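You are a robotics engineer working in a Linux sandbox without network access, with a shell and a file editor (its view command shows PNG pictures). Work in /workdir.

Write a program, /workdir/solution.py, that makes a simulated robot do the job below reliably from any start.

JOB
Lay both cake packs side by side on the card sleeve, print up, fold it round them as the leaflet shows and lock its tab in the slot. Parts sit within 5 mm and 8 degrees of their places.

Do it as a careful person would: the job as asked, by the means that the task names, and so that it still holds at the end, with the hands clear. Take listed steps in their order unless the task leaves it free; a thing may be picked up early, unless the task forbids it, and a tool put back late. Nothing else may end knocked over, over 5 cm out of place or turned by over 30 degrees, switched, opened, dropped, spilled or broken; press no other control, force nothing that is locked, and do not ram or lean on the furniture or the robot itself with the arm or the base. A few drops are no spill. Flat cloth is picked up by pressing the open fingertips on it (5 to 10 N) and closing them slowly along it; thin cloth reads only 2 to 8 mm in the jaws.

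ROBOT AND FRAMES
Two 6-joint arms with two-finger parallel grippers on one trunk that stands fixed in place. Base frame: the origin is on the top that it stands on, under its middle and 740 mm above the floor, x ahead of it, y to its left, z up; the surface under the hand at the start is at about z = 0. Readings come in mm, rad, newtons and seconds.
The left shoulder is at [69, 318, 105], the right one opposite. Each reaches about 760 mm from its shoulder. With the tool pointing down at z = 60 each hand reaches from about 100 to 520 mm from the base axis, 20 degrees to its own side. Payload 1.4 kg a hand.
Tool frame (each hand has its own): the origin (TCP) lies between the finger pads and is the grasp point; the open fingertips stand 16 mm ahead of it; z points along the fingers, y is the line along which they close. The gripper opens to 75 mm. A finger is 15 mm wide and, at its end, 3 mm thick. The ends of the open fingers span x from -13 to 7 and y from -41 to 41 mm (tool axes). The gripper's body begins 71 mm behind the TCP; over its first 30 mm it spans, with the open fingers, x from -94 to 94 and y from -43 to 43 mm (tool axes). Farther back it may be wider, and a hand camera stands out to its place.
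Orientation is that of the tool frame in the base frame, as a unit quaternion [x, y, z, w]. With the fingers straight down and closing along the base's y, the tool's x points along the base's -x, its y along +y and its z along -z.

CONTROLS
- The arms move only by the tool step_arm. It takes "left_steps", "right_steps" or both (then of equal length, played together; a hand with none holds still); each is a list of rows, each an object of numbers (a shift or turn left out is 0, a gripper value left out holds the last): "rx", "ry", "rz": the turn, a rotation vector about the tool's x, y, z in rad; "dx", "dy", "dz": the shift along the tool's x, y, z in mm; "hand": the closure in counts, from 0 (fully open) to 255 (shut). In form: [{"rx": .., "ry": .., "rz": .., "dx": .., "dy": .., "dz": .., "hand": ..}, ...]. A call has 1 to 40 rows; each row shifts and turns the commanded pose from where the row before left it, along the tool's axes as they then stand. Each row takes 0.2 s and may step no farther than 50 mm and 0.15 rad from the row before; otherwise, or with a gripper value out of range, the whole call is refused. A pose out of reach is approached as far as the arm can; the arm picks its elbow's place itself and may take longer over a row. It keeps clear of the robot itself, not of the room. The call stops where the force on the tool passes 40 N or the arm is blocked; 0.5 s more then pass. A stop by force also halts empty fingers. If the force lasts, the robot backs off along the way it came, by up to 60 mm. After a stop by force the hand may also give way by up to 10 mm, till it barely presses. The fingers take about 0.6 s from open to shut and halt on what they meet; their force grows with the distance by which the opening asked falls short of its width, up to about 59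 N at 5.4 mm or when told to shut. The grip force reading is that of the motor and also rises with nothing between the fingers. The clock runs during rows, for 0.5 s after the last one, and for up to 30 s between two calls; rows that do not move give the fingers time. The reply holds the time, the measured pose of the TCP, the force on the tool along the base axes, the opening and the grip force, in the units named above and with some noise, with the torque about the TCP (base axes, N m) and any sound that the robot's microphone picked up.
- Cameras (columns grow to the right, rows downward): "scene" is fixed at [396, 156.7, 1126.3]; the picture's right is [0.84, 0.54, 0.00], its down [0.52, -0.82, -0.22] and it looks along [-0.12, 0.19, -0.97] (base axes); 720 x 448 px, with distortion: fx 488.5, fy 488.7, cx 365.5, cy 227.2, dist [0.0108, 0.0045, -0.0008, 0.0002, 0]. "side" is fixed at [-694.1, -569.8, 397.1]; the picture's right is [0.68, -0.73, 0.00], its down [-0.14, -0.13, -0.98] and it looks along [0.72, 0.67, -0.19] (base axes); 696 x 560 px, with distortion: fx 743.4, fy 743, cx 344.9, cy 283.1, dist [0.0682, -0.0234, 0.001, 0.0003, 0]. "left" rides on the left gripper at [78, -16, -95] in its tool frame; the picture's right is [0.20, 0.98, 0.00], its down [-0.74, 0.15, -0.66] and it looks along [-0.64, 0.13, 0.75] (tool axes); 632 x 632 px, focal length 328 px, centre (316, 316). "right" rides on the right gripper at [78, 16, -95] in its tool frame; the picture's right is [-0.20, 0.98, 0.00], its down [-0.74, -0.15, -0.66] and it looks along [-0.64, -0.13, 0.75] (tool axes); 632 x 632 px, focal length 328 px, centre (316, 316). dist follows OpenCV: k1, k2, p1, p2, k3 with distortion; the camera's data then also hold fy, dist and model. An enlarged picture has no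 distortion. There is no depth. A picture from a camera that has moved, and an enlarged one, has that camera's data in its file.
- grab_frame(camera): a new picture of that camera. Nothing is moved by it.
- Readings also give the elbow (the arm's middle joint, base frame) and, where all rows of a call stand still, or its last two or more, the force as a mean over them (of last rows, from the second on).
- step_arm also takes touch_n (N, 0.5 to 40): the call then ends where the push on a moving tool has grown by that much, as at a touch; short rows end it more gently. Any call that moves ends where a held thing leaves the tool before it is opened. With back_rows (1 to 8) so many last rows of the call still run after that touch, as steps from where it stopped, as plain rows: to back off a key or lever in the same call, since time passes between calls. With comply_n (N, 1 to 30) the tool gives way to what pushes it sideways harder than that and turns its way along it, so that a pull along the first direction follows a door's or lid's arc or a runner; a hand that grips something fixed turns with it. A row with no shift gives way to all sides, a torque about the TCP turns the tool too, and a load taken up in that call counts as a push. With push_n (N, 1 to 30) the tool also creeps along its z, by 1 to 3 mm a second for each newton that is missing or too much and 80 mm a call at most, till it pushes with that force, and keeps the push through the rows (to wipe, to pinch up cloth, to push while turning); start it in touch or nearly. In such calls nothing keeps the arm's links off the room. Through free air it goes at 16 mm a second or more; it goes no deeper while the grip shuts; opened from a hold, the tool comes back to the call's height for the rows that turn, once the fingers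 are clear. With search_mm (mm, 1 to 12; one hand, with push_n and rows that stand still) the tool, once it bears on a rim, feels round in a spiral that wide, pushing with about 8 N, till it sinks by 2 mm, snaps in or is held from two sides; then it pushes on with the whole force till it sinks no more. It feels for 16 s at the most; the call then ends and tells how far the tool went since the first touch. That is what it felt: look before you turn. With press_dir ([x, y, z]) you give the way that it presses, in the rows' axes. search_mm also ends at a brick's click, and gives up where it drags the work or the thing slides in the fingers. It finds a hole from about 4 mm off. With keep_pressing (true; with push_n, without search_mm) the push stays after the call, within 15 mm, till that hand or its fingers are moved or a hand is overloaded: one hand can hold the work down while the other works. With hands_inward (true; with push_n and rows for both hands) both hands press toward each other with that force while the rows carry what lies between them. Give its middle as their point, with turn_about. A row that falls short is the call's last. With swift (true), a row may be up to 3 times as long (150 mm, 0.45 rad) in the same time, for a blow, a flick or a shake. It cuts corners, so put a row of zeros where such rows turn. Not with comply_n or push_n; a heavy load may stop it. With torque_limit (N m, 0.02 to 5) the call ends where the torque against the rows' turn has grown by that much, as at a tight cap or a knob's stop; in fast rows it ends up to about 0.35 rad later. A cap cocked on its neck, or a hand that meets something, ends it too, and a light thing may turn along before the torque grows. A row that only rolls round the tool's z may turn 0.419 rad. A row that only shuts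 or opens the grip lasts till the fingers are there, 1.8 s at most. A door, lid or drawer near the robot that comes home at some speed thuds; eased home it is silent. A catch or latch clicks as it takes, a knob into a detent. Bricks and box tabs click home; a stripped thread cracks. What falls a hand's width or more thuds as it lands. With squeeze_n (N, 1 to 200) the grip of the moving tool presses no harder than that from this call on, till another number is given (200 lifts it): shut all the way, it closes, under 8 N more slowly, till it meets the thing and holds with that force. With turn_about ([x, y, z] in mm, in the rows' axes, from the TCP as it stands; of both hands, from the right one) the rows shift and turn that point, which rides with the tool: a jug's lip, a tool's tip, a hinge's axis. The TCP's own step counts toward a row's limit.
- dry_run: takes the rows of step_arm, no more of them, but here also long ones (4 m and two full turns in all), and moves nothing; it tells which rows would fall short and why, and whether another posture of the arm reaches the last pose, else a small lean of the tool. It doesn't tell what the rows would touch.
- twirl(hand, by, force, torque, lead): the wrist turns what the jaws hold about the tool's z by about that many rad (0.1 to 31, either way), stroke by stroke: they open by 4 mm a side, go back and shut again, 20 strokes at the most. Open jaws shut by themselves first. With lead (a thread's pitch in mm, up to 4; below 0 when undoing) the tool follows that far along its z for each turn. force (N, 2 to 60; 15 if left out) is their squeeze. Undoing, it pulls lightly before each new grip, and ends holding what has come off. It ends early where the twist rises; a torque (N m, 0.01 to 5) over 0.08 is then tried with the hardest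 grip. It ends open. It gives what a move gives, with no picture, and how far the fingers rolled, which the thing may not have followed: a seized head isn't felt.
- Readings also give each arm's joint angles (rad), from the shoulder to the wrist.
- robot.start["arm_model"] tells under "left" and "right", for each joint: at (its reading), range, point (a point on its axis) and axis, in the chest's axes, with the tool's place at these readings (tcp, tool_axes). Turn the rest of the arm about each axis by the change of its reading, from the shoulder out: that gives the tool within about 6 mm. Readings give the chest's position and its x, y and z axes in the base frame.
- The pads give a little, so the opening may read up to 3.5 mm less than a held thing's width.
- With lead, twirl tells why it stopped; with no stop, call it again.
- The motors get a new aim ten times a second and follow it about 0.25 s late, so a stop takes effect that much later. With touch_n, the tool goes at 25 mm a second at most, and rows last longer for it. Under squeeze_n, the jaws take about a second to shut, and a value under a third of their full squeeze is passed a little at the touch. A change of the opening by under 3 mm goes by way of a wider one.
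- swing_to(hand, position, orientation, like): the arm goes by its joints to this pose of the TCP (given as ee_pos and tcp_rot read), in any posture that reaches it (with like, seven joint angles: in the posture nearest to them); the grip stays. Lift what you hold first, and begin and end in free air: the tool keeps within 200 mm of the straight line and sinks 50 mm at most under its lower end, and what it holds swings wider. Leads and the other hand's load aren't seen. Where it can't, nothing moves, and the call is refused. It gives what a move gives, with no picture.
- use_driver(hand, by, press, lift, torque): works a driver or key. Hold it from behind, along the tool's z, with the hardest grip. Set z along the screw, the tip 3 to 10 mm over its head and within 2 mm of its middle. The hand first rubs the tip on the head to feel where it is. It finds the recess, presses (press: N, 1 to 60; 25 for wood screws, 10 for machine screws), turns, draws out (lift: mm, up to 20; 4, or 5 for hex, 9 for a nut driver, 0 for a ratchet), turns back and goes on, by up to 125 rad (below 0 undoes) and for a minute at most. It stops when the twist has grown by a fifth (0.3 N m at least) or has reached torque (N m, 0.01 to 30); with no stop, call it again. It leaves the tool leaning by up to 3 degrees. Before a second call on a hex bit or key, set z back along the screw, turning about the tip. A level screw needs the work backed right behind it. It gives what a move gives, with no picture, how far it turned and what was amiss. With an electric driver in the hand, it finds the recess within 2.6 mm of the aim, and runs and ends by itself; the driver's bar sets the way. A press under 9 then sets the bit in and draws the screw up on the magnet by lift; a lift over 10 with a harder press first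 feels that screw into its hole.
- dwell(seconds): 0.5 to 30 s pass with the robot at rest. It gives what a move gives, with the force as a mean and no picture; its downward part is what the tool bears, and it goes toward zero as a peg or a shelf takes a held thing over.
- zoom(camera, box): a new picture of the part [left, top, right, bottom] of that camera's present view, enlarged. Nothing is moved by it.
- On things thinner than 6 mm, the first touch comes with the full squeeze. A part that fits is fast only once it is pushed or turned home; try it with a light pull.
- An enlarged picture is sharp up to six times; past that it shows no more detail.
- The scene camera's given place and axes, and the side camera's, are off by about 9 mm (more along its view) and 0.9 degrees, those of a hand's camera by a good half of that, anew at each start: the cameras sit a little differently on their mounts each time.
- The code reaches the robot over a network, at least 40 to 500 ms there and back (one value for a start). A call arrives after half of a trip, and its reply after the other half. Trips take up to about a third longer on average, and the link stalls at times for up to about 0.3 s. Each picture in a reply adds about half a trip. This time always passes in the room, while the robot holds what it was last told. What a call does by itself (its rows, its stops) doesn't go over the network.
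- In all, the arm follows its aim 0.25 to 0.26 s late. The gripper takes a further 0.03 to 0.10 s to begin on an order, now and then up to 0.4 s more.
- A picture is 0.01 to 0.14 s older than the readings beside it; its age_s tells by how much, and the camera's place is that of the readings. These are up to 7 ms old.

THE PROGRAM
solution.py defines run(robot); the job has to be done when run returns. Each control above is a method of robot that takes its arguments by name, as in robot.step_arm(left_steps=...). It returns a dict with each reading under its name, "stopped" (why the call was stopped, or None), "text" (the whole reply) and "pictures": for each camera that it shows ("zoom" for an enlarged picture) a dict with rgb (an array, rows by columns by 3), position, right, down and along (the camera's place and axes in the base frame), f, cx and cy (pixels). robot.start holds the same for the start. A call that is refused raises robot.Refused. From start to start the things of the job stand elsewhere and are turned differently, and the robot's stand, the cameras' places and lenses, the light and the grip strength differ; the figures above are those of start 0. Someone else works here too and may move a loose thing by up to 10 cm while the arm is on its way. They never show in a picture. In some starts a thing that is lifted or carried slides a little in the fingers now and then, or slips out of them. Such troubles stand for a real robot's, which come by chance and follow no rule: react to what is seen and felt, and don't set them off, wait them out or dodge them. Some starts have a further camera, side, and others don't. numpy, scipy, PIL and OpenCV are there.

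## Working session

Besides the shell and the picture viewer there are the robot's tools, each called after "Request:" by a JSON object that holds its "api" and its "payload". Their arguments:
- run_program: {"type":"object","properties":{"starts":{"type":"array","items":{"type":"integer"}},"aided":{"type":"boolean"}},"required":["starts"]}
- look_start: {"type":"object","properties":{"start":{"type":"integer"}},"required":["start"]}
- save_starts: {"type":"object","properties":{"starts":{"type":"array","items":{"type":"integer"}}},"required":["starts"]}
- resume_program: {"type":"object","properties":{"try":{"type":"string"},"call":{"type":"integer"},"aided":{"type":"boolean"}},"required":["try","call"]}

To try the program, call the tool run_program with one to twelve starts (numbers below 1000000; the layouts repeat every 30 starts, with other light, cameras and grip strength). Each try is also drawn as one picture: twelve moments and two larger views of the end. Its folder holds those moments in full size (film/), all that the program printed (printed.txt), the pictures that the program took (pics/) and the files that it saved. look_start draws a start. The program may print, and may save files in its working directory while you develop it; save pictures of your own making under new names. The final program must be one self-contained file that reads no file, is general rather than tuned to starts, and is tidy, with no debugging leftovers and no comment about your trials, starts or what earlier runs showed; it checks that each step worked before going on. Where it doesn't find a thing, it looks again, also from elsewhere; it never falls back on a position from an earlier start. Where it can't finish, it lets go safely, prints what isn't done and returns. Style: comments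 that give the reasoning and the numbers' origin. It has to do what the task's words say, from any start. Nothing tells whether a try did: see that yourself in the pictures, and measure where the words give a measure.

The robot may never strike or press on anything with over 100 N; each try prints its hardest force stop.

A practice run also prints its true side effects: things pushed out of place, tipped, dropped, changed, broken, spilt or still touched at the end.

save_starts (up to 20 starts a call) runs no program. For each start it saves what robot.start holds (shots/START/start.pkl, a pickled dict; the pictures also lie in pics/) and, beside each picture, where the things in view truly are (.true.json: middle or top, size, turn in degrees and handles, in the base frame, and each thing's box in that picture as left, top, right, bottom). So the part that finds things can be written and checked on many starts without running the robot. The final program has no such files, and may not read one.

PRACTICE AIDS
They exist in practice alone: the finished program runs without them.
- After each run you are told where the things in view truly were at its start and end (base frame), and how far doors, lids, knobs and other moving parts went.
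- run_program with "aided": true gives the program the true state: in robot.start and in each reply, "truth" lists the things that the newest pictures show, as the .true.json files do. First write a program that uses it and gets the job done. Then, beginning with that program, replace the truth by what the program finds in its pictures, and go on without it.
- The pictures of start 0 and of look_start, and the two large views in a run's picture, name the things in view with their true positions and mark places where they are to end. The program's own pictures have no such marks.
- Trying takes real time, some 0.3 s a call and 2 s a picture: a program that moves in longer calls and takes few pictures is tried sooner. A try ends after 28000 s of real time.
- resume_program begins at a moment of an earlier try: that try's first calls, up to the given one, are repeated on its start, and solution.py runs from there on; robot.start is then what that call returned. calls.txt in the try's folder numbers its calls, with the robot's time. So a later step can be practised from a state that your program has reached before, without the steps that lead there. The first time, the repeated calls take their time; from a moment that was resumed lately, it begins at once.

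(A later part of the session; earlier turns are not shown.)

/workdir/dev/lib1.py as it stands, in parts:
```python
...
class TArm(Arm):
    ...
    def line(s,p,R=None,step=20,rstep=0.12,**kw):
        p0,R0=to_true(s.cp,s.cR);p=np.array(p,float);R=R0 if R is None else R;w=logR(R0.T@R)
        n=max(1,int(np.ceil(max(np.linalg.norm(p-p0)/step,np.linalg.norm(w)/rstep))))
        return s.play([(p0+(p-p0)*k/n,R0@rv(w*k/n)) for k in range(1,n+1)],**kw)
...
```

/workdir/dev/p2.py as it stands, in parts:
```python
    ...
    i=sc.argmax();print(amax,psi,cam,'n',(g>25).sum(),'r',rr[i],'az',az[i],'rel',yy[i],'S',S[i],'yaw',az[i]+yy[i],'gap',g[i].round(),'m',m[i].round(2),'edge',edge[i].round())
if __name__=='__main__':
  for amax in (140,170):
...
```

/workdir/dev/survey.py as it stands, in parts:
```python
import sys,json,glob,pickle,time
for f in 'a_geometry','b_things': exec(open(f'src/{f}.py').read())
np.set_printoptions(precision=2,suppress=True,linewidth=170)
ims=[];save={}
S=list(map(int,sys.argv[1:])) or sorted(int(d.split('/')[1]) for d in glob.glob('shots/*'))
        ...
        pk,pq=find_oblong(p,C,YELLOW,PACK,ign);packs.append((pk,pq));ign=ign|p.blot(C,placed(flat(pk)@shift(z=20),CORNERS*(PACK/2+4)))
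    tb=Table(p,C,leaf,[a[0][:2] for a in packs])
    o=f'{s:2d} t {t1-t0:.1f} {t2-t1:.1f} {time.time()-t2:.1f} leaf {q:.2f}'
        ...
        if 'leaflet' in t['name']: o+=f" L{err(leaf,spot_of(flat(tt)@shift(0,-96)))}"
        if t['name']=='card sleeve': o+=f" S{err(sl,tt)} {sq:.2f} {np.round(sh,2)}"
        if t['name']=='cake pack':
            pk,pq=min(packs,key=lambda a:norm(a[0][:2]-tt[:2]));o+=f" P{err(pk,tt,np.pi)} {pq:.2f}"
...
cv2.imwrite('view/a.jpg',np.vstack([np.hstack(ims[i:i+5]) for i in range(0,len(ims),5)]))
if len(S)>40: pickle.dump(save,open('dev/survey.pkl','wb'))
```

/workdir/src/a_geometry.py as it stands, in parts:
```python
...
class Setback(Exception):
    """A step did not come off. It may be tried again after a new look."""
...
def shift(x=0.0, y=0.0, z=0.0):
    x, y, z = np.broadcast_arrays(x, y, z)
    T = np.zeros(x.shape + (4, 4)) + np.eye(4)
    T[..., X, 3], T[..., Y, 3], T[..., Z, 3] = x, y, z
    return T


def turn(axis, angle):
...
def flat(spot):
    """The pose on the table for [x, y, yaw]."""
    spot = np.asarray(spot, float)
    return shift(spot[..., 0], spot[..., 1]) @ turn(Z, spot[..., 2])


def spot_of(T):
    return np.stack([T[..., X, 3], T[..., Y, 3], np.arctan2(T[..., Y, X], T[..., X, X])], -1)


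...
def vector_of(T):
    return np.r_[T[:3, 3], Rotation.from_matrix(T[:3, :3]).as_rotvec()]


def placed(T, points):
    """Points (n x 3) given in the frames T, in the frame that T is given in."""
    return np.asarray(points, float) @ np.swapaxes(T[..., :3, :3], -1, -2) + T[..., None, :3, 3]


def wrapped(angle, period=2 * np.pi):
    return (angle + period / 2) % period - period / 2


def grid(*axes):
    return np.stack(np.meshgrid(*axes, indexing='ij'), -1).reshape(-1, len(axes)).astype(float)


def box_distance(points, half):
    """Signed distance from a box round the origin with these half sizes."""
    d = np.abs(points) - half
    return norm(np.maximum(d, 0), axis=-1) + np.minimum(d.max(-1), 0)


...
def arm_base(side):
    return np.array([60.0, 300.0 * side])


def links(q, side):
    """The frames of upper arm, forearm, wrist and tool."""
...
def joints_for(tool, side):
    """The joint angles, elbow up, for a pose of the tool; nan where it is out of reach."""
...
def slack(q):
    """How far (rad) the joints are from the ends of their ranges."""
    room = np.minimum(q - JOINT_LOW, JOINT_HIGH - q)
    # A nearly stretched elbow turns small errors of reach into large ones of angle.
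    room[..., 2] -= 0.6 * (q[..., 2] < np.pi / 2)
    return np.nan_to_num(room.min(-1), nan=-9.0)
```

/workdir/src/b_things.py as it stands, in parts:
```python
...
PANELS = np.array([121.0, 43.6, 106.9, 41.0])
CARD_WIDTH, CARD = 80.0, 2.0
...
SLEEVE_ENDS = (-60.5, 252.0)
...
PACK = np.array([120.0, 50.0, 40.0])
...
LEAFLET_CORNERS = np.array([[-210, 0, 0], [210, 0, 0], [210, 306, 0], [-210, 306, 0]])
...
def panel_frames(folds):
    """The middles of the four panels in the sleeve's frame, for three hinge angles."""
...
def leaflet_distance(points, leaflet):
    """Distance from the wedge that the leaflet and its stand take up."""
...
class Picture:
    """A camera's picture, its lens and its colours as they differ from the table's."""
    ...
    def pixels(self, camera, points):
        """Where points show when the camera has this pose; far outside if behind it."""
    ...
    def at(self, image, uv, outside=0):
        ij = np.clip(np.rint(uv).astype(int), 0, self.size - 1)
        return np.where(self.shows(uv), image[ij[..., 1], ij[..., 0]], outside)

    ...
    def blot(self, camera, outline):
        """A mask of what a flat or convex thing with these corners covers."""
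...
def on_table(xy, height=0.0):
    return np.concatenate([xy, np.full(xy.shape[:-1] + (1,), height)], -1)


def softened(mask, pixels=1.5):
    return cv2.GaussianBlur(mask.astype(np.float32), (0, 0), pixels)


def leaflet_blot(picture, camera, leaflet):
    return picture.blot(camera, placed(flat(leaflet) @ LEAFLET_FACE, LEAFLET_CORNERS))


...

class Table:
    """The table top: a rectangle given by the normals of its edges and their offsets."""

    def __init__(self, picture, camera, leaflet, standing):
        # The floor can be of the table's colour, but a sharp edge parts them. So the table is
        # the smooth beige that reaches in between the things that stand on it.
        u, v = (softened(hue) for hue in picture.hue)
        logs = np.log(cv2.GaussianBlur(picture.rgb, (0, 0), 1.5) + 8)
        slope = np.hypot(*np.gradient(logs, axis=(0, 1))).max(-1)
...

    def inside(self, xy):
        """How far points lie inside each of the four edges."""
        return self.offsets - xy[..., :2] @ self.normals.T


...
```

```bash
cd /workdir; python3 - <<'EOF'
s=open('src/b_things.py').read()
a=s.index("class Table:");b=s.index("    def inside(self, xy)")
s=s[:a]+'''def table_votes(picture, camera, leaflet, standing):
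    """For each pixel, how much it speaks for or against being table."""
    # The floor can be of the table's colour, but a sharp edge parts them. So the table is
    # the smooth beige that reaches in between the things that stand on it.
    u, v = (softened(hue) for hue in picture.hue)
    logs = np.log(cv2.GaussianBlur(picture.rgb, (0, 0), 1.5) + 8)
    slope = np.hypot(*np.gradient(logs, axis=(0, 1))).max(-1)
    sheet = leaflet_blot(picture, camera, leaflet)
    feet = placed(flat(leaflet), LEAFLET_CORNERS[:2])[:, :2]
    sure = picture.blot(camera, on_table(np.r_[feet, standing, [arm_base(1), arm_base(-1), [0, 0]]]))
    beige = (np.abs(u) < 0.1) & (v > -0.08) & (v < 0.14) & ~sheet
    smooth = beige & (slope < 0.009 + np.median(slope[beige & sure]))
    _, labels = cv2.connectedComponents(cv2.erode(smooth.astype(np.uint8), np.ones((4, 4))))
    seeds = np.bincount(labels[sure], minlength=labels.max() + 1) > 40
    grown = cv2.dilate((seeds[labels] & (labels > 0)).astype(np.uint8), np.ones((9, 9))) > 0
    unsure = picture.dark | picture.mask.any(0) | sheet | (labels > 0)
    return np.where(grown | sure, 1.0, np.where(unsure, 0, -0.3))


class Table:
    """The table top: a rectangle given by the normals of its edges and their offsets."""

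    def __init__(self, pictures, camera, leaflet, standing):
        steps = np.arange(-1000, 1000, 8)
        cells, middle, best = on_table(grid(steps, steps)), len(steps) // 2, -np.inf
        # The arm hides a different part in each picture, so the best vote counts.
        votes = np.max([p.at(table_votes(p, camera, leaflet, standing), p.pixels(camera, cells))
                        for p in pictures], 0).astype(np.float32).reshape(len(steps), -1) - 0.03
        for degrees in range(90):
            turned = cv2.warpAffine(votes, cv2.getRotationMatrix2D((middle, middle), -degrees, 1),
                                    votes.shape, borderValue=-0.03)
            # The mast stands on the table, so the rectangle is grown from the origin.
            ends = [[middle - 15, middle + 15], [middle - 15, middle + 15]]
            for axis in (0, 1) * 3:
                low, high = ends[1 - axis]
                sums = np.cumsum(np.moveaxis(turned, axis, 0)[:, low:high].sum(1))
                ends[axis] = [sums[:middle].argmin() + 1, sums[middle:].argmax() + middle + 1]
            total = turned[slice(*ends[0]), slice(*ends[1])].sum()
            if total > best:
                best, (x, y) = total, (np.array(ends) - middle - 0.5) * 8
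                axes = turn(Z, rad(degrees))[:2, :2].T
                self.normals = np.concatenate([axes, -axes])
                self.offsets = np.array([x[1], y[1], -x[0], -y[0]])

'''+s[b:]
open('src/b_things.py','w').write(s)
s=open('dev/survey.py').read()
s=s.replace("Table(p,C","Table([p],C")
open('dev/survey.py','w').write(s)
EOF
python3 dev/survey.py | awk '{printf "%s ", $1; n=split($0,a,"] "); print a[n]}' | cut -c1-50 | paste - - -
cat > src/d_plans.py <<'EOF'


# ---------------------------------------------------------------------------- hand poses

def hand_at(x, z, lean=90.0, tilt=0.0, camera=1, y=0.0, finger=0.0):
    """The tool's pose in a thing's frame, with the fingers closing in its x-z plane.

    The point between the fingertips, or the one `finger` mm beside it, is at (x, y, z).
    lean is the angle from the x axis up to the fingers; tilt then tips the hand toward the
    side (+y or -y) that its camera is on. Both are in degrees.
    """
    return (shift(x, y, z) @ turn(Y, rad(90.0 - lean)) @ shift(-finger)
            @ turn(Z, camera * np.pi / 2) @ turn(X, np.pi) @ turn(Y, -rad(tilt)) @ shift(z=-TIP))


def on_panel(folds, panel, along, off=0.0):
    """x, z and slope of a point on a panel, `along` from its hinge and `off` its outer face."""
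    T = panel_frames(rad(np.array(folds, float)))[panel] @ shift(along - PANELS[panel] / 2, 0, -off)
    return T[X, 3], T[Z, 3], float(sum(folds[:panel]))


# Tilted by 45 degrees, the wide side of the gripper points up: the hand can then pinch the tab
# wall just above the table and swing it over the packs.
PINCH_TILT, PINCH_LEAN, PINCH_DEPTH = 45.0, 42.0, 24.0
# A hinge springs back to about half of its sharpest crease. So the tab wall's hinge is first
# bent far past square; then the side wall is stood up and the top begun.
CREASING = [(5, 5, 70), (6, 6, 100), (6, 6, 141), (10, 10, 100), (30, 25, 75), (50, 35, 60),
            (60, 40, 55), (70, 45, 45), (78, 50, 35), (85, 55, 25), (65, 45, 50), (42, 30, 62)]
CURLED_FOLDS = rad([40.0, 26.0, 66.0])
LOCK_TILT = 30.0
# Side wall and top as the fingertip pushes them over, and the hand's lean.
PUSHING_OVER = [(40, 26, 50), (54, 40, 60), (66, 53, 70), (74, 67, 75), (80, 80, 80), (84, 88, 85)]
GRIP_HEIGHT, HOVER = 25.0, 56.0     # of the fingertips, to hold a pack and to pass over one


def fold_poses(camera):
    """The poses that bound the hand's way through the fold."""
    poses = [hand_at(x, z, PINCH_LEAN, PINCH_TILT, camera, finger=12) for x, z in ((275, 3), (234, 3))]
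    poses += [hand_at(*on_panel(folds, 3, PINCH_DEPTH), PINCH_TILT, camera) for folds in CREASING]
    poses += [hand_at(*on_panel((side, top), 2, 68)[:2], lean, LOCK_TILT, camera)
              for side, top, lean in [(a, b, c) for a, b, c in PUSHING_OVER[::2]]]
    poses += [hand_at(90, 190, 120, PINCH_TILT, camera), hand_at(175, 140, 55, PINCH_TILT, camera),
              hand_at(-25, 35, 120, LOCK_TILT, camera), hand_at(-60, 110, 110, LOCK_TILT, camera),
              hand_at(7, 30, 90, 10, camera), hand_at(7, 75, 90, 10, camera)]
    return np.array(poses)


def grips():
    """Ways to hold a pack, as tool poses in its frame, and how awkward each one is."""
    camera, tilt, lean = grid([-1, 1], [-15, 0, 12, 25, 38], [90, 78, 102, 68, 112]).T
    # A leaning hand has one fingertip higher, which must still get below the pack's top.
    height = GRIP_HEIGHT - 0.25 * np.abs(lean - 90)
    awkward = np.abs(tilt - 8) / 60 + np.abs(lean - 90) / 8
    return turn(Z, np.pi / 2) @ hand_at(0, height, lean, tilt, camera), awkward


# Ways to press both open fingertips on the flat sleeve, along its middle line.
PRESSES = np.array([hand_at(x, CARD, 90, tilt, camera)
                    for tilt in (5, 25) for x in (95, 45, 155, -10) for camera in (1, -1)])


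# -------------------------------------------------------------------------------- planning

# Balls (x, y, z, radius) that cover the links, in their frames, as the pictures show them.
ARM_BALLS = [[[0, 0, z, 38] for z in (150, 210)] + [[0, 0, 264, 58]],
             [[x, 0, 58, 40] for x in (60, 120, 180)] + [[245, 0, 60, 46]],
             [[74, 0, z, 40] for z in (5, 60)]]
FINGER_BALLS = [[0, 1.5, 14, 2], [-17, 3.5, -1, 3.5], [3, 3.5, -1, 3.5], [-44, 6, -30, 6],
                [0, 8, -25, 8], [-84, 8, -48, 8], [-4, 14, -54, 14], [-44, 14, -58, 14],
                [-80, 14, -62, 14]]
PACK_BALLS = grid([-52, -18, 18, 52], [-17, 17], [8, 32], [10])


class Room:
    """What the arm has to keep clear of."""

    def __init__(self, side, leaflet, table):
        self.side, self.leaflet, self.table = side, leaflet, table
        self.base = arm_base(side)
        # The robot works from the nearest edge; a wall may stand behind any other one.
        self.walled = np.argsort(table.inside(self.base))[1:]

    def balls(self, q, width, load=None):
        """Middles and radii of balls round the arm, and round a pack held at `load`."""
        hand = [[-44, 0, -135, 34], [-44, 0, -100, 34], [78, -16 * self.side, -105, 20],
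                [35, -8 * self.side, -112, 12], *grid([-80, -5], [-31, 31], [-68], [12])]
        hand += [[x, s * (width / 2 + y), z, r] for s in (-1, 1) for x, y, z, r in FINGER_BALLS]
        if load is not None:
            hand += list(np.c_[placed(load, PACK_BALLS[:, :3]), PACK_BALLS[:, 3]])
        parts = [np.array(part, float) for part in ARM_BALLS + [hand]]
        middles = [placed(T, part[:, :3]) for T, part in zip(links(q, self.side), parts)]
        return np.concatenate(middles, -2), np.concatenate(parts)[:, 3]

    def clearance(self, q, width, boxes=None, load=None):
        """The room left (mm) beyond the safety margins; table and boxes count if given."""
        P, radius = self.balls(np.nan_to_num(q), width, load)
        hand = np.arange(len(radius)) >= sum(map(len, ARM_BALLS))
        # The robot's own guard holds the hand about 70 mm off its base's axis, up to z = 160.
        column = np.hypot(np.maximum(P[..., Z] - 160, 0), norm(P[..., :2] - self.base, axis=-1))
        gaps = [leaflet_distance(P, self.leaflet) - 18,
                self.table.inside(P)[..., self.walled].min(-1),
                norm(P[..., :2], axis=-1) - np.where(P[..., Z] < 70, 60, 45),
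                np.where(hand, column - 72, np.inf)]
        if boxes is not None:
            gaps.append(P[..., Z] - 10)
            gaps += [box_distance(placed(inv(T), P), half) - 8 for T, half in boxes]
        gap = (np.min(gaps, 0) - radius).min(-1)
        return np.minimum(gap, 250 * (slack(q) - 0.06))

    def room_for(self, tool, width, boxes=None, load=None):
        return self.clearance(joints_for(tool, self.side), width, boxes, load)

    def lying_room(self, spots, outline, supported):
        """The room left round a flat thing's outline, and inside the table's edges."""
        P = on_table(placed(flat(spots), on_table(outline))[..., :2])
        inside = self.table.inside(P)
        return np.min([leaflet_distance(P, self.leaflet).min(-1) - 18,
                       inside[..., self.walled].min((-1, -2)),
                       inside[..., supported, :].min((-1, -2)) - 12], 0)

    def robot_room(self, spots, outline):
        """The room left between a flat thing and the arm's base plate and the mast's foot."""
        P = placed(flat(spots), on_table(outline))[..., :2]
        return np.minimum(box_distance(P - self.base, [36, 100]), norm(P, axis=-1) - 45).min(-1)

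    def folding_room(self, sleeves):
        """The room that the whole fold has with the sleeve at these spots, and the camera's side."""
        T = flat(sleeves)
        camera = np.sign(placed(inv(T), [[*self.base, 0]])[:, 0, Y])
        # The packs and the card beside them need the table; the flat tail may overhang.
        loaded = grid([-65, 65], [-60, 60])
        outline = np.r_[loaded, grid([150, 255], [-40, 40])]
        room = np.minimum(self.lying_room(sleeves, outline, slice(0, 6)),
                          self.robot_room(sleeves, outline))
        for left, right in zip(fold_poses(1), fold_poses(-1)):
            live = room > -10
            tool = T[live] @ np.where(camera[live, None, None] > 0, left, right)
            room[live] = np.minimum(room[live], self.room_for(tool, 40))
        return room, camera


SLEEVE_OUTLINE = grid(np.linspace(*SLEEVE_ENDS, 12), [-CARD_WIDTH / 2, CARD_WIDTH / 2])
SLEEVE_MIDDLE = np.mean(SLEEVE_ENDS)
PACK_OUTLINE = grid(np.linspace(-60, 60, 5), [-25, 25])


def sleeve_to_pack(sleeves, packs):
    """The gap between the flat sleeve and a pack; the two arrays of spots broadcast."""
    P = placed(shift(-SLEEVE_MIDDLE) @ inv(flat(sleeves)) @ flat(packs), on_table(PACK_OUTLINE))
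    return box_distance(P[..., :2], [np.ptp(SLEEVE_ENDS) / 2, CARD_WIDTH / 2]).min(-1)


class Slides:
    """The ways that the flat sleeve can be slid over the table, on a lattice of its spots."""
    STEP, TURNS = 24, 24

    def __init__(self, room):
        self.room = room
        steps = np.arange(-22, 23)
        cells = grid(steps, steps, range(self.TURNS))
        middles = np.c_[room.base + cells[:, :2] * self.STEP, cells[:, 2] * 2 * np.pi / self.TURNS]
        spots = spot_of(flat(middles) @ shift(-SLEEVE_MIDDLE))
        free = self.lying_room(spots)
        keep = np.flatnonzero(free > -25)
        pressed = np.zeros(len(keep), bool)
        for press in PRESSES:
            pressed[~pressed] = room.room_for(flat(spots[keep[~pressed]]) @ press, OPEN) > 4
        keep = keep[pressed]
        self.spots, cells = spots[keep], cells[keep].astype(int)
        # Tight places are dear rather than forbidden, as the sleeve may start in one.
        self.toll = (1 + np.maximum(15 - free[keep], 0) ** 2 / 50
                     + 2 * (room.robot_room(self.spots, SLEEVE_OUTLINE) < 0))
        self.folding = room.folding_room(self.spots)[0]
        number = {tuple(cell): i for i, cell in enumerate(cells.tolist())}
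        pairs = [(i, number.get((x + a, y + b, (t + c) % self.TURNS)))
                 for a, b, c in grid(*[(-1, 0, 1)] * 3).astype(int).tolist()[:13]
                 for (x, y, t), i in number.items()]
        self.first, self.second = np.array([pair for pair in pairs if pair[1] is not None]).T
        self.length = self.apart(self.spots[self.first], self.spots[self.second])

    def lying_room(self, spots):
        # The card lies steady as long as its middle third is on the table.
        outline = np.r_[[[20, 0], [170, 0]], SLEEVE_OUTLINE]
        return self.room.lying_room(spots, outline, slice(0, 2))

    @staticmethod
    def apart(a, b):
        ends = [[x, 0, 0] for x in SLEEVE_ENDS]
        return np.sqrt(((placed(flat(a), ends) - placed(flat(b), ends)) ** 2).sum(-1).mean(-1))

    def best(self, sleeve, packs):
        """The cost and the spots of the best slide past these packs to a good folding spot."""
        gap = np.min([sleeve_to_pack(self.spots, pack) for pack in packs]
                     + [np.full(len(self.spots), 99)], 0)
        toll = self.toll + np.maximum(20 - gap, 0) ** 2 / 25
        open_ = np.minimum(gap[self.first], gap[self.second]) > 0
        weights = self.length * (toll[self.first] + toll[self.second]) / 2
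        ways = coo_matrix((weights[open_], (self.first[open_], self.second[open_])), (len(gap),) * 2)
        start = np.argmin(self.apart(self.spots, sleeve) + 2 * toll + 99 * (gap <= 0))
        cost, before = dijkstra(ways, directed=False, indices=start, return_predecessors=True)
        cost += 25 * np.maximum(35 - self.folding, 0) + 20 * np.maximum(25 - gap, 0)
        cost[self.folding < 0] = np.inf
        path = [cost.argmin()]
        while before[path[-1]] >= 0:
            path.append(before[path[-1]])
        return cost.min(), np.r_[[sleeve], self.spots[path[::-1]]]

    def parking(self, pack, other, path):
        """A handy spot for a pack, off the sleeve's path and clear of the other pack."""
        room = self.room
        radius, angle, skew = grid(np.arange(190, 480, 16), rad(np.arange(-180, 180, 4)),
                                   rad([-45, 0, 45, 90])).T
        spots = np.c_[room.base + radius[:, None] * np.c_[np.cos(angle), np.sin(angle)], angle + skew]
        free = np.minimum(room.lying_room(spots, PACK_OUTLINE * 1.15, slice(None)),
                          room.robot_room(spots, PACK_OUTLINE) - 10)
        spots, free = spots[free > 0], free[free > 0]
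        beside = placed(inv(flat(other)) @ flat(spots), on_table(PACK_OUTLINE))[..., :2]
        tools, awkward = grips()
        reach = np.max([np.minimum(room.room_for(flat(spots) @ tool, OPEN),
                                   room.room_for(shift(z=HOVER - GRIP_HEIGHT) @ flat(spots) @ tool, OPEN))
                        for tool in tools[awkward < 0.3]], 0)
        free = np.min([free + 15, reach, box_distance(beside, PACK[:2] / 2).min(-1) - 25,
                       sleeve_to_pack(path[:, None], spots).min(0) - 22], 0)
        merit = np.minimum(free, 25) - norm(spots[:, :2] - pack[:2], axis=-1) / 40
        merit[free < 0] = -np.inf
        return spots[merit.argmax()] if np.isfinite(merit.max()) else None

    def plan(self, sleeve, packs):
        """The sleeve's path, and the packs (number, spot) that have to make way first."""
        plans = []
        for away in ([], [0], [1], [0, 1], [1, 0]):
            cost, path = self.best(sleeve, [packs[i] for i in (0, 1) if i not in away])
            # Setting a pack aside is about as much trouble as 400 mm of sliding.
            plans.append((cost + 400 * len(away), away, path))
        for cost, away, path in sorted(plans, key=lambda plan: plan[0]):
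            spots = list(packs)
            for i in away:
                if np.isfinite(cost) and spots[1 - i] is not None:
                    spots[i] = self.parking(packs[i], spots[1 - i], path)
            if np.isfinite(cost) and all(spot is not None for spot in spots):
                return path, [(i, spots[i]) for i in away]
        raise Setback('there is no way to bring the sleeve to a place with room for folding')
EOF
sed -i 's/on_panel((side, top), 2, 68)/on_panel((side, top, 0), 2, 68)/; s/for side, top, lean in \[(a, b, c) for a, b, c in PUSHING_OVER\[::2\]\]\]/for side, top, lean in PUSHING_OVER[::2]]/' src/d_plans.py
cat > dev/plan.py <<'EOF'
import sys,json,glob,pickle,time
for f in 'a_geometry','b_things','d_plans': exec(open(f'src/{f}.py').read())
np.set_printoptions(precision=2,suppress=True,linewidth=170)
D=pickle.load(open('dev/survey.pkl','rb'));ims=[]
def layout(s):
    d=D[{6:36,17:17}.get(s,s)];tb=Table.__new__(Table);tb.normals,tb.offsets=d['normals'],d['offsets']
    if s==17: tb.normals,tb.offsets=D[7]['normals'],D[7]['offsets']
    sp=lambda t:np.r_[t['centre'][:2],rad(t['yaw'])];T=d['T'];leaf=d['leaf']
    for t in T:
        if 'leaflet' in t['name']: leaf=spot_of(flat(sp(t))@shift(0,-96))
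    return Room(d['side'],leaf,tb),[sp(t) for t in T if t['name']=='card sleeve'][0],[sp(t) for t in T if t['name']=='cake pack']
if __name__=='__main__':
  for s in map(int,sys.argv[1:]):
    room,sl,packs=layout(s);t0=time.time();S=Slides(room);t1=time.time()
    if len(packs)<2: packs.append(packs[0]+[60,60,0])
    try: path,away=S.plan(sl,packs)
    except Setback: path,away=S.best(sl,[])[1],[];print('FAIL')
    f,cam=room.folding_room(path[-1:]);d=path[-1,:2]-room.base;az=np.arctan2(d[1],d[0])
    print(s,f't {t1-t0:.1f} {time.time()-t1:.1f} n {len(S.spots)} ok {(S.folding>0).sum()} best {S.folding.max():.0f} room {f[0]:.0f} cam {cam[0]} r {norm(d):.0f} az {np.degrees(az):.0f} rel {np.degrees(wrapped(path[-1,2]-az)):.0f} len {S.apart(path[1:],path[:-1]).sum():.0f} away {len(away)}')
    im=np.full((340,340,3),255,'B');c=room.base+[-450,600 if room.side>0 else 450]-[100 if room.side<0 else 0,0]
    def poly(P,col,w=1): cv2.polylines(im,[np.int32((np.array(P)[:,:2]-c)*[1,-1]/3.4)],True,col,w)
    n,o=room.table.normals,room.table.offsets;poly([n[i]*o[i]+n[i-1]*o[i-1] for i in range(4)],(0,0,0))
    rect=lambda sp,x0,x1,y0,y1:placed(flat(sp),[[x0,y0,0],[x1,y0,0],[x1,y1,0],[x0,y1,0]])
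    poly(rect(room.leaflet,-210,210,0,193),(255,0,255),2);poly(rect([*room.base,0],-36,36,-100,100),(90,90,90),2);poly(rect([0,0,0],-35,35,-35,35),(90,90,90),2)
    for p in path: poly(rect(p,-60,252,-40,40),(190,230,190))
    for p,col in((path[0],(0,130,0)),(path[-1],(255,0,0))): poly(rect(p,-60,252,-40,40),col,2);poly(rect(p,-48,-44,-18,18),col,2)
    for p in packs: poly(rect(p,-60,60,-25,25),(0,190,230),2)
    for i,p in away: poly(rect(p,-60,60,-25,25),(0,0,255),2);poly([p,packs[i]],(0,0,255))
    cv2.putText(im,str(s),(5,25),0,.8,(0,0,0),2);ims.append(im)
  while len(ims)%5: ims.append(0*ims[0])
  cv2.imwrite('view/a.png',np.vstack([np.hstack(ims[i:i+5]) for i in range(0,len(ims),5)]))
EOF
python3 dev/plan.py $(seq 0 29)
```

```text
0 45.0 [693.  90. 563. 630.]	1 46.0 [691.  87. 533. 497.]	2 45.0 [701.  90. 427. 614.]
3 44.0 [664.  54. 624. 666.]	4 45.0 [573.  74. 691. 638.]	5 0.90 0.0 [248. 720. 448. 504.]
6 23.0 [744.  -1. 440. 657.]	7 45.0 [709.  90. 523. 622.]	8 45.0 [693.  82. 491. 630.]
9 45.0 [709.  90. 355. 630.]	10 44.0 [712. 126. 536. 578.]	11 45.0 [701.  82. 539. 638.]
12 47.0 [704.  67. 536. 645.]	13 46.0 [707.  79. 533. 633.]	14 43.0 [484.  66. 596. 662.]
15 45.0 [701.  90. 483. 518.]	16 45.0 [685.  74. 411. 630.]	17 47.0 [688.  67. 496. 637.]
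18 45.0 [613.  66. 619. 662.]	19 0.75 0.0 [240. 720. 480. 448.]	20 45.0 [645.  98. 259. 622.]
21 0.0 [592. 440. 104. 784.]	22 45.0 [693.  82. 411. 630.]	23 44.0 [600.  62. 632. 642.]
24 44.0 [576.  94. 480. 586.]	25 45.0 [557.  74. 547. 630.]	26 46.0 [715.  55. 461. 665.]
27 45.0 [685.  66. 539. 646.]	28 44.0 [728.  70. 536. 658.]	29 45.0 [565.  66. 259. 638.]
30 45.0 [685.  82. 571. 646.]	31 45.0 [709. 106. 451. 622.]	32 45.0 [693.  74. 427. 646.]
33 40.0 [589.  45. 395. 611.]	34 46.0 [587.  87. 669. 625.]	35 0.90 0.0 [256. 728. 448. 504.]
36 45.0 [581.  74. 651. 614.]	40 46.0 [667.  79. 573. 641.]	44 44.0 [488.  86. 512. 418.]
45 44.0 [704.  62. 512. 658.]	46 46.0 [699.  79. 533. 625.]	49 0.46 0.0 [240. 696. 488. 480.]
50 44.0 [688.  78. 504. 530.]	51 0.0 [608. 448. 112. 560.]	52 45.0 [701.  82. 331. 630.]
53 44.0 [328.  62. 624. 442.]	54 44.0 [688.  78. 528. 634.]	57 45.0 [677.  82. 491. 646.]
58 45.0 [693.  74. 459. 638.]	59 45.0 [741.  74. 499. 638.]	
0 t 1.6 0.5 n 13002 ok 63 best 44 room 28 cam 1.0 r 305 az 19 rel 86 len 299 away 1
1 t 1.1 0.3 n 8897 ok 19 best 28 room 28 cam 1.0 r 452 az 33 rel 102 len 681 away 1
2 t 1.1 0.3 n 11206 ok 77 best 49 room 34 cam 1.0 r 328 az 18 rel 87 len 532 away 1
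3 t 1.1 0.3 n 11861 ok 63 best 45 room 38 cam 1.0 r 381 az 19 rel 86 len 660 away 1
4 t 1.3 0.3 n 11114 ok 52 best 40 room 34 cam 1.0 r 328 az 18 rel 87 len 721 away 1
5 t 1.5 0.6 n 12509 ok 80 best 37 room 33 cam 1.0 r 361 az -86 rel 86 len 921 away 1
6 t 1.4 0.5 n 12017 ok 61 best 39 room 39 cam 1.0 r 424 az 25 rel 95 len 1084 away 1
7 t 1.4 0.5 n 11982 ok 52 best 49 room 49 cam 1.0 r 435 az 28 rel 92 len 774 away 1
8 t 1.3 0.5 n 11580 ok 75 best 43 room 41 cam 1.0 r 403 az 27 rel 93 len 680 away 1
9 t 1.4 0.7 n 10030 ok 62 best 49 room 39 cam 1.0 r 351 az 16 rel 89 len 279 away 2
10 t 1.8 0.6 n 12525 ok 48 best 29 room 27 cam -1.0 r 458 az 46 rel -91 len 615 away 1
11 t 1.5 0.4 n 10194 ok 36 best 37 room 35 cam 1.0 r 435 az 28 rel 92 len 577 away 1
12 t 1.5 0.4 n 11001 ok 14 best 14 room 4 cam 1.0 r 414 az 30 rel 90 len 724 away 1
13 t 1.2 0.1 n 9275 ok 37 best 37 room 36 cam 1.0 r 435 az 28 rel 92 len 841 away 0
14 t 1.0 0.3 n 8808 ok 20 best 23 room 23 cam 1.0 r 417 az 12 rel 108 len 895 away 1
15 t 1.1 0.2 n 8149 ok 4 best 8 room 8 cam 1.0 r 452 az 33 rel 102 len 510 away 1
16 t 1.0 0.4 n 10804 ok 46 best 39 room 39 cam 1.0 r 351 az 16 rel 89 len 532 away 1
17 t 1.4 0.4 n 11747 ok 58 best 49 room 38 cam 1.0 r 381 az 19 rel 86 len 814 away 1
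18 t 1.3 0.4 n 11397 ok 95 best 47 room 42 cam 1.0 r 424 az 25 rel 95 len 519 away 1
19 t 1.3 0.4 n 10311 ok 37 best 26 room 21 cam 1.0 r 317 az -81 rel 96 len 777 away 1
20 t 0.7 0.2 n 7372 ok 39 best 41 room 28 cam 1.0 r 305 az 19 rel 86 len 435 away 1
21 t 1.4 0.3 n 9616 ok 6 best 13 room 13 cam 1.0 r 325 az 73 rel 92 len 848 away 1
22 t 1.0 0.3 n 11091 ok 84 best 47 room 41 cam 1.0 r 435 az 28 rel 92 len 560 away 1
23 t 1.3 0.1 n 10860 ok 47 best 43 room 43 cam 1.0 r 446 az 24 rel 96 len 1100 away 0
24 t 0.9 0.1 n 9895 ok 94 best 46 room 43 cam 1.0 r 446 az 24 rel 96 len 982 away 0
25 t 1.0 0.5 n 10092 ok 18 best 28 room 28 cam 1.0 r 305 az 19 rel 86 len 773 away 2
26 t 0.9 0.3 n 9526 ok 13 best 28 room 28 cam 1.0 r 305 az 19 rel 86 len 571 away 1
27 t 1.2 0.1 n 12700 ok 59 best 34 room 7 cam 1.0 r 286 az -33 rel 93 len 121 away 0
28 t 1.1 0.3 n 11036 ok 80 best 43 room 28 cam 1.0 r 305 az 19 rel 86 len 561 away 1
29 t 0.6 0.2 n 5579 ok 30 best 33 room 28 cam 1.0 r 305 az 19 rel 86 len 528 away 1
```

View /workdir/view/a.png

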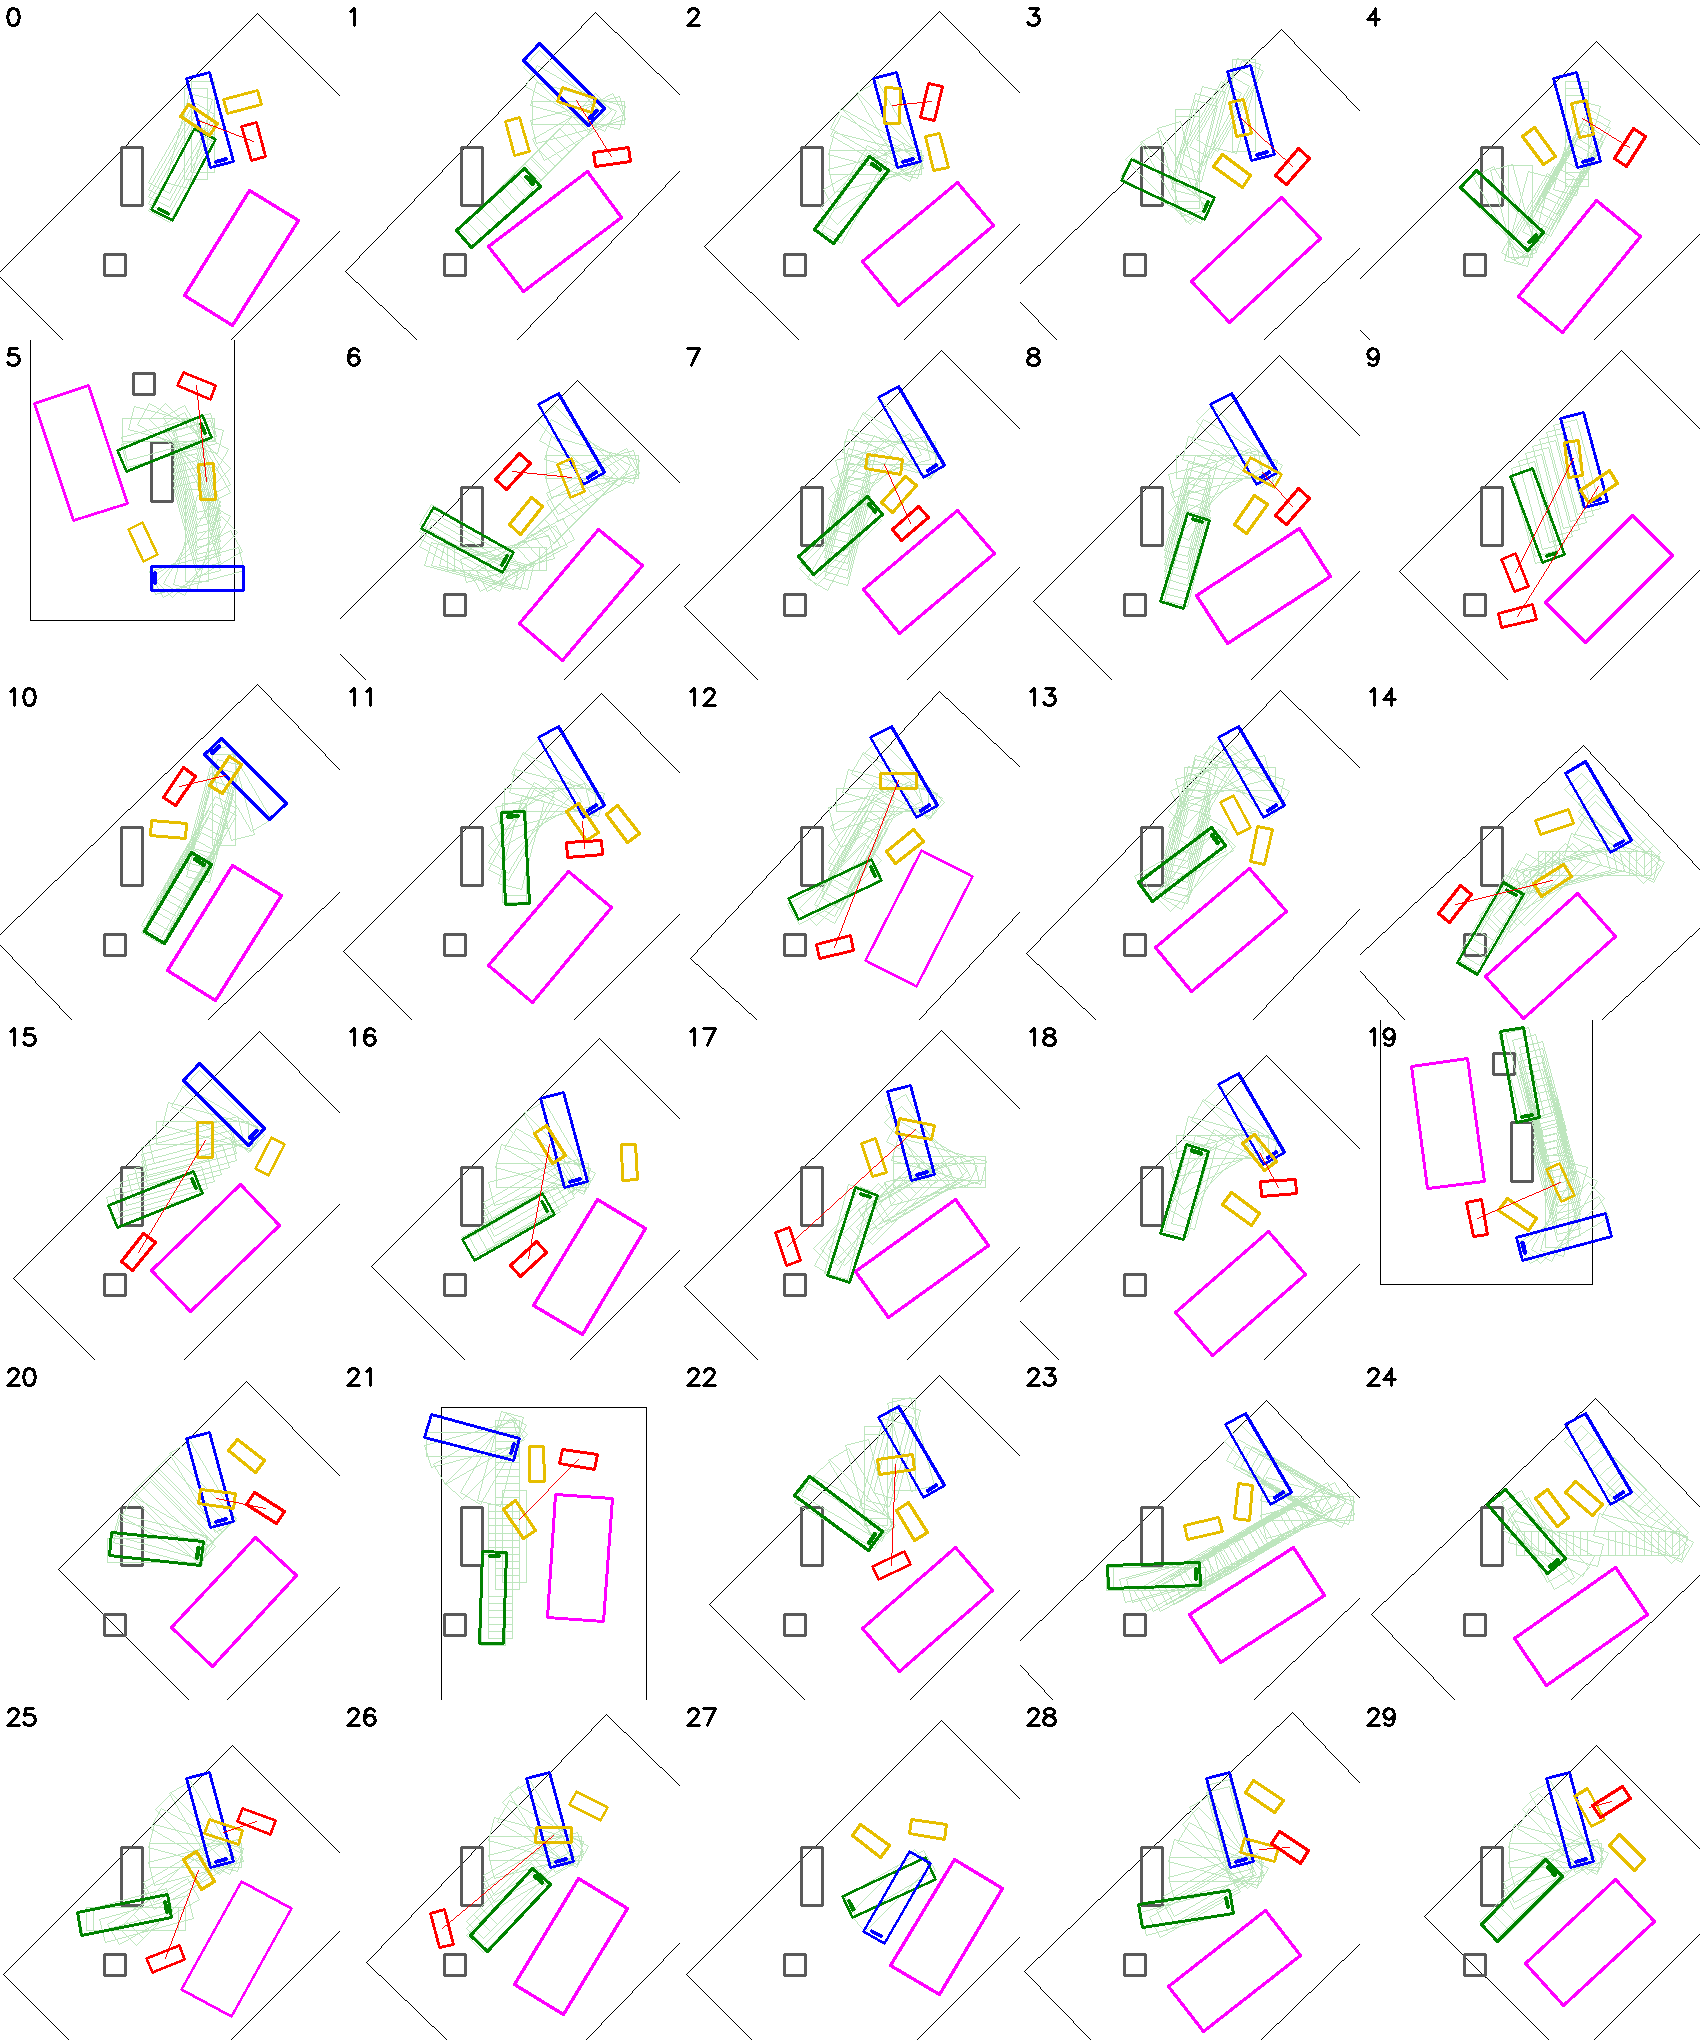

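```bash
cd /workdir; python3 - <<'EOF'
import pickle,cv2,numpy as np
for f in 'a_geometry','b_things': exec(open(f'src/{f}.py').read())
np.set_printoptions(precision=4,suppress=True,linewidth=170)
for side in 'left','right':
    M=[]
    for s in range(30):
        st=pickle.load(open(f'shots/{s}/start.pkl','rb'));p=Picture(st['pictures'][side])
        T=shift(*st[side+'_ee_pos']);T[:3,:3]=Rotation.from_quat(st[side+'_tcp_rot']).as_matrix()
        M.append(vector_of(inv(T)@p.given))
    print(side,np.mean(M,0),np.std(M,0))
L=pickle.load(open('runs/006_start29/log.pkl','rb'));L=[l for l in L if l['tag']=='cal']
ims=[]
for l in L[:4]:
    ims.append(cv2.resize(l['pic']['rgb'][200:400,150:470,::-1],None,fx=2.5,fy=2.5,interpolation=cv2.INTER_CUBIC))
cv2.imwrite('view/a.jpg',np.vstack([np.hstack(ims[:2]),np.hstack(ims[2:])]))
print(L[0].keys(),L[0]['pic'].keys())
EOF
```

```text
left [ 77.7536 -16.2807 -95.218   -0.5998  -0.4884   1.3038] [0.6519 0.788  0.1496 0.001  0.0012 0.0014]
right [ 77.7871  16.4605 -95.2342  -0.5153  -0.6328   1.6897] [0.6557 0.8449 0.4576 0.001  0.0014 0.0012]
dict_keys(['tag', 'pic', 'p', 'R', 'q', 'w', 'truth']) dict_keys(['position', 'right', 'down', 'along', 'f', 'cx', 'cy', 'age_s', 'rgb'])
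```

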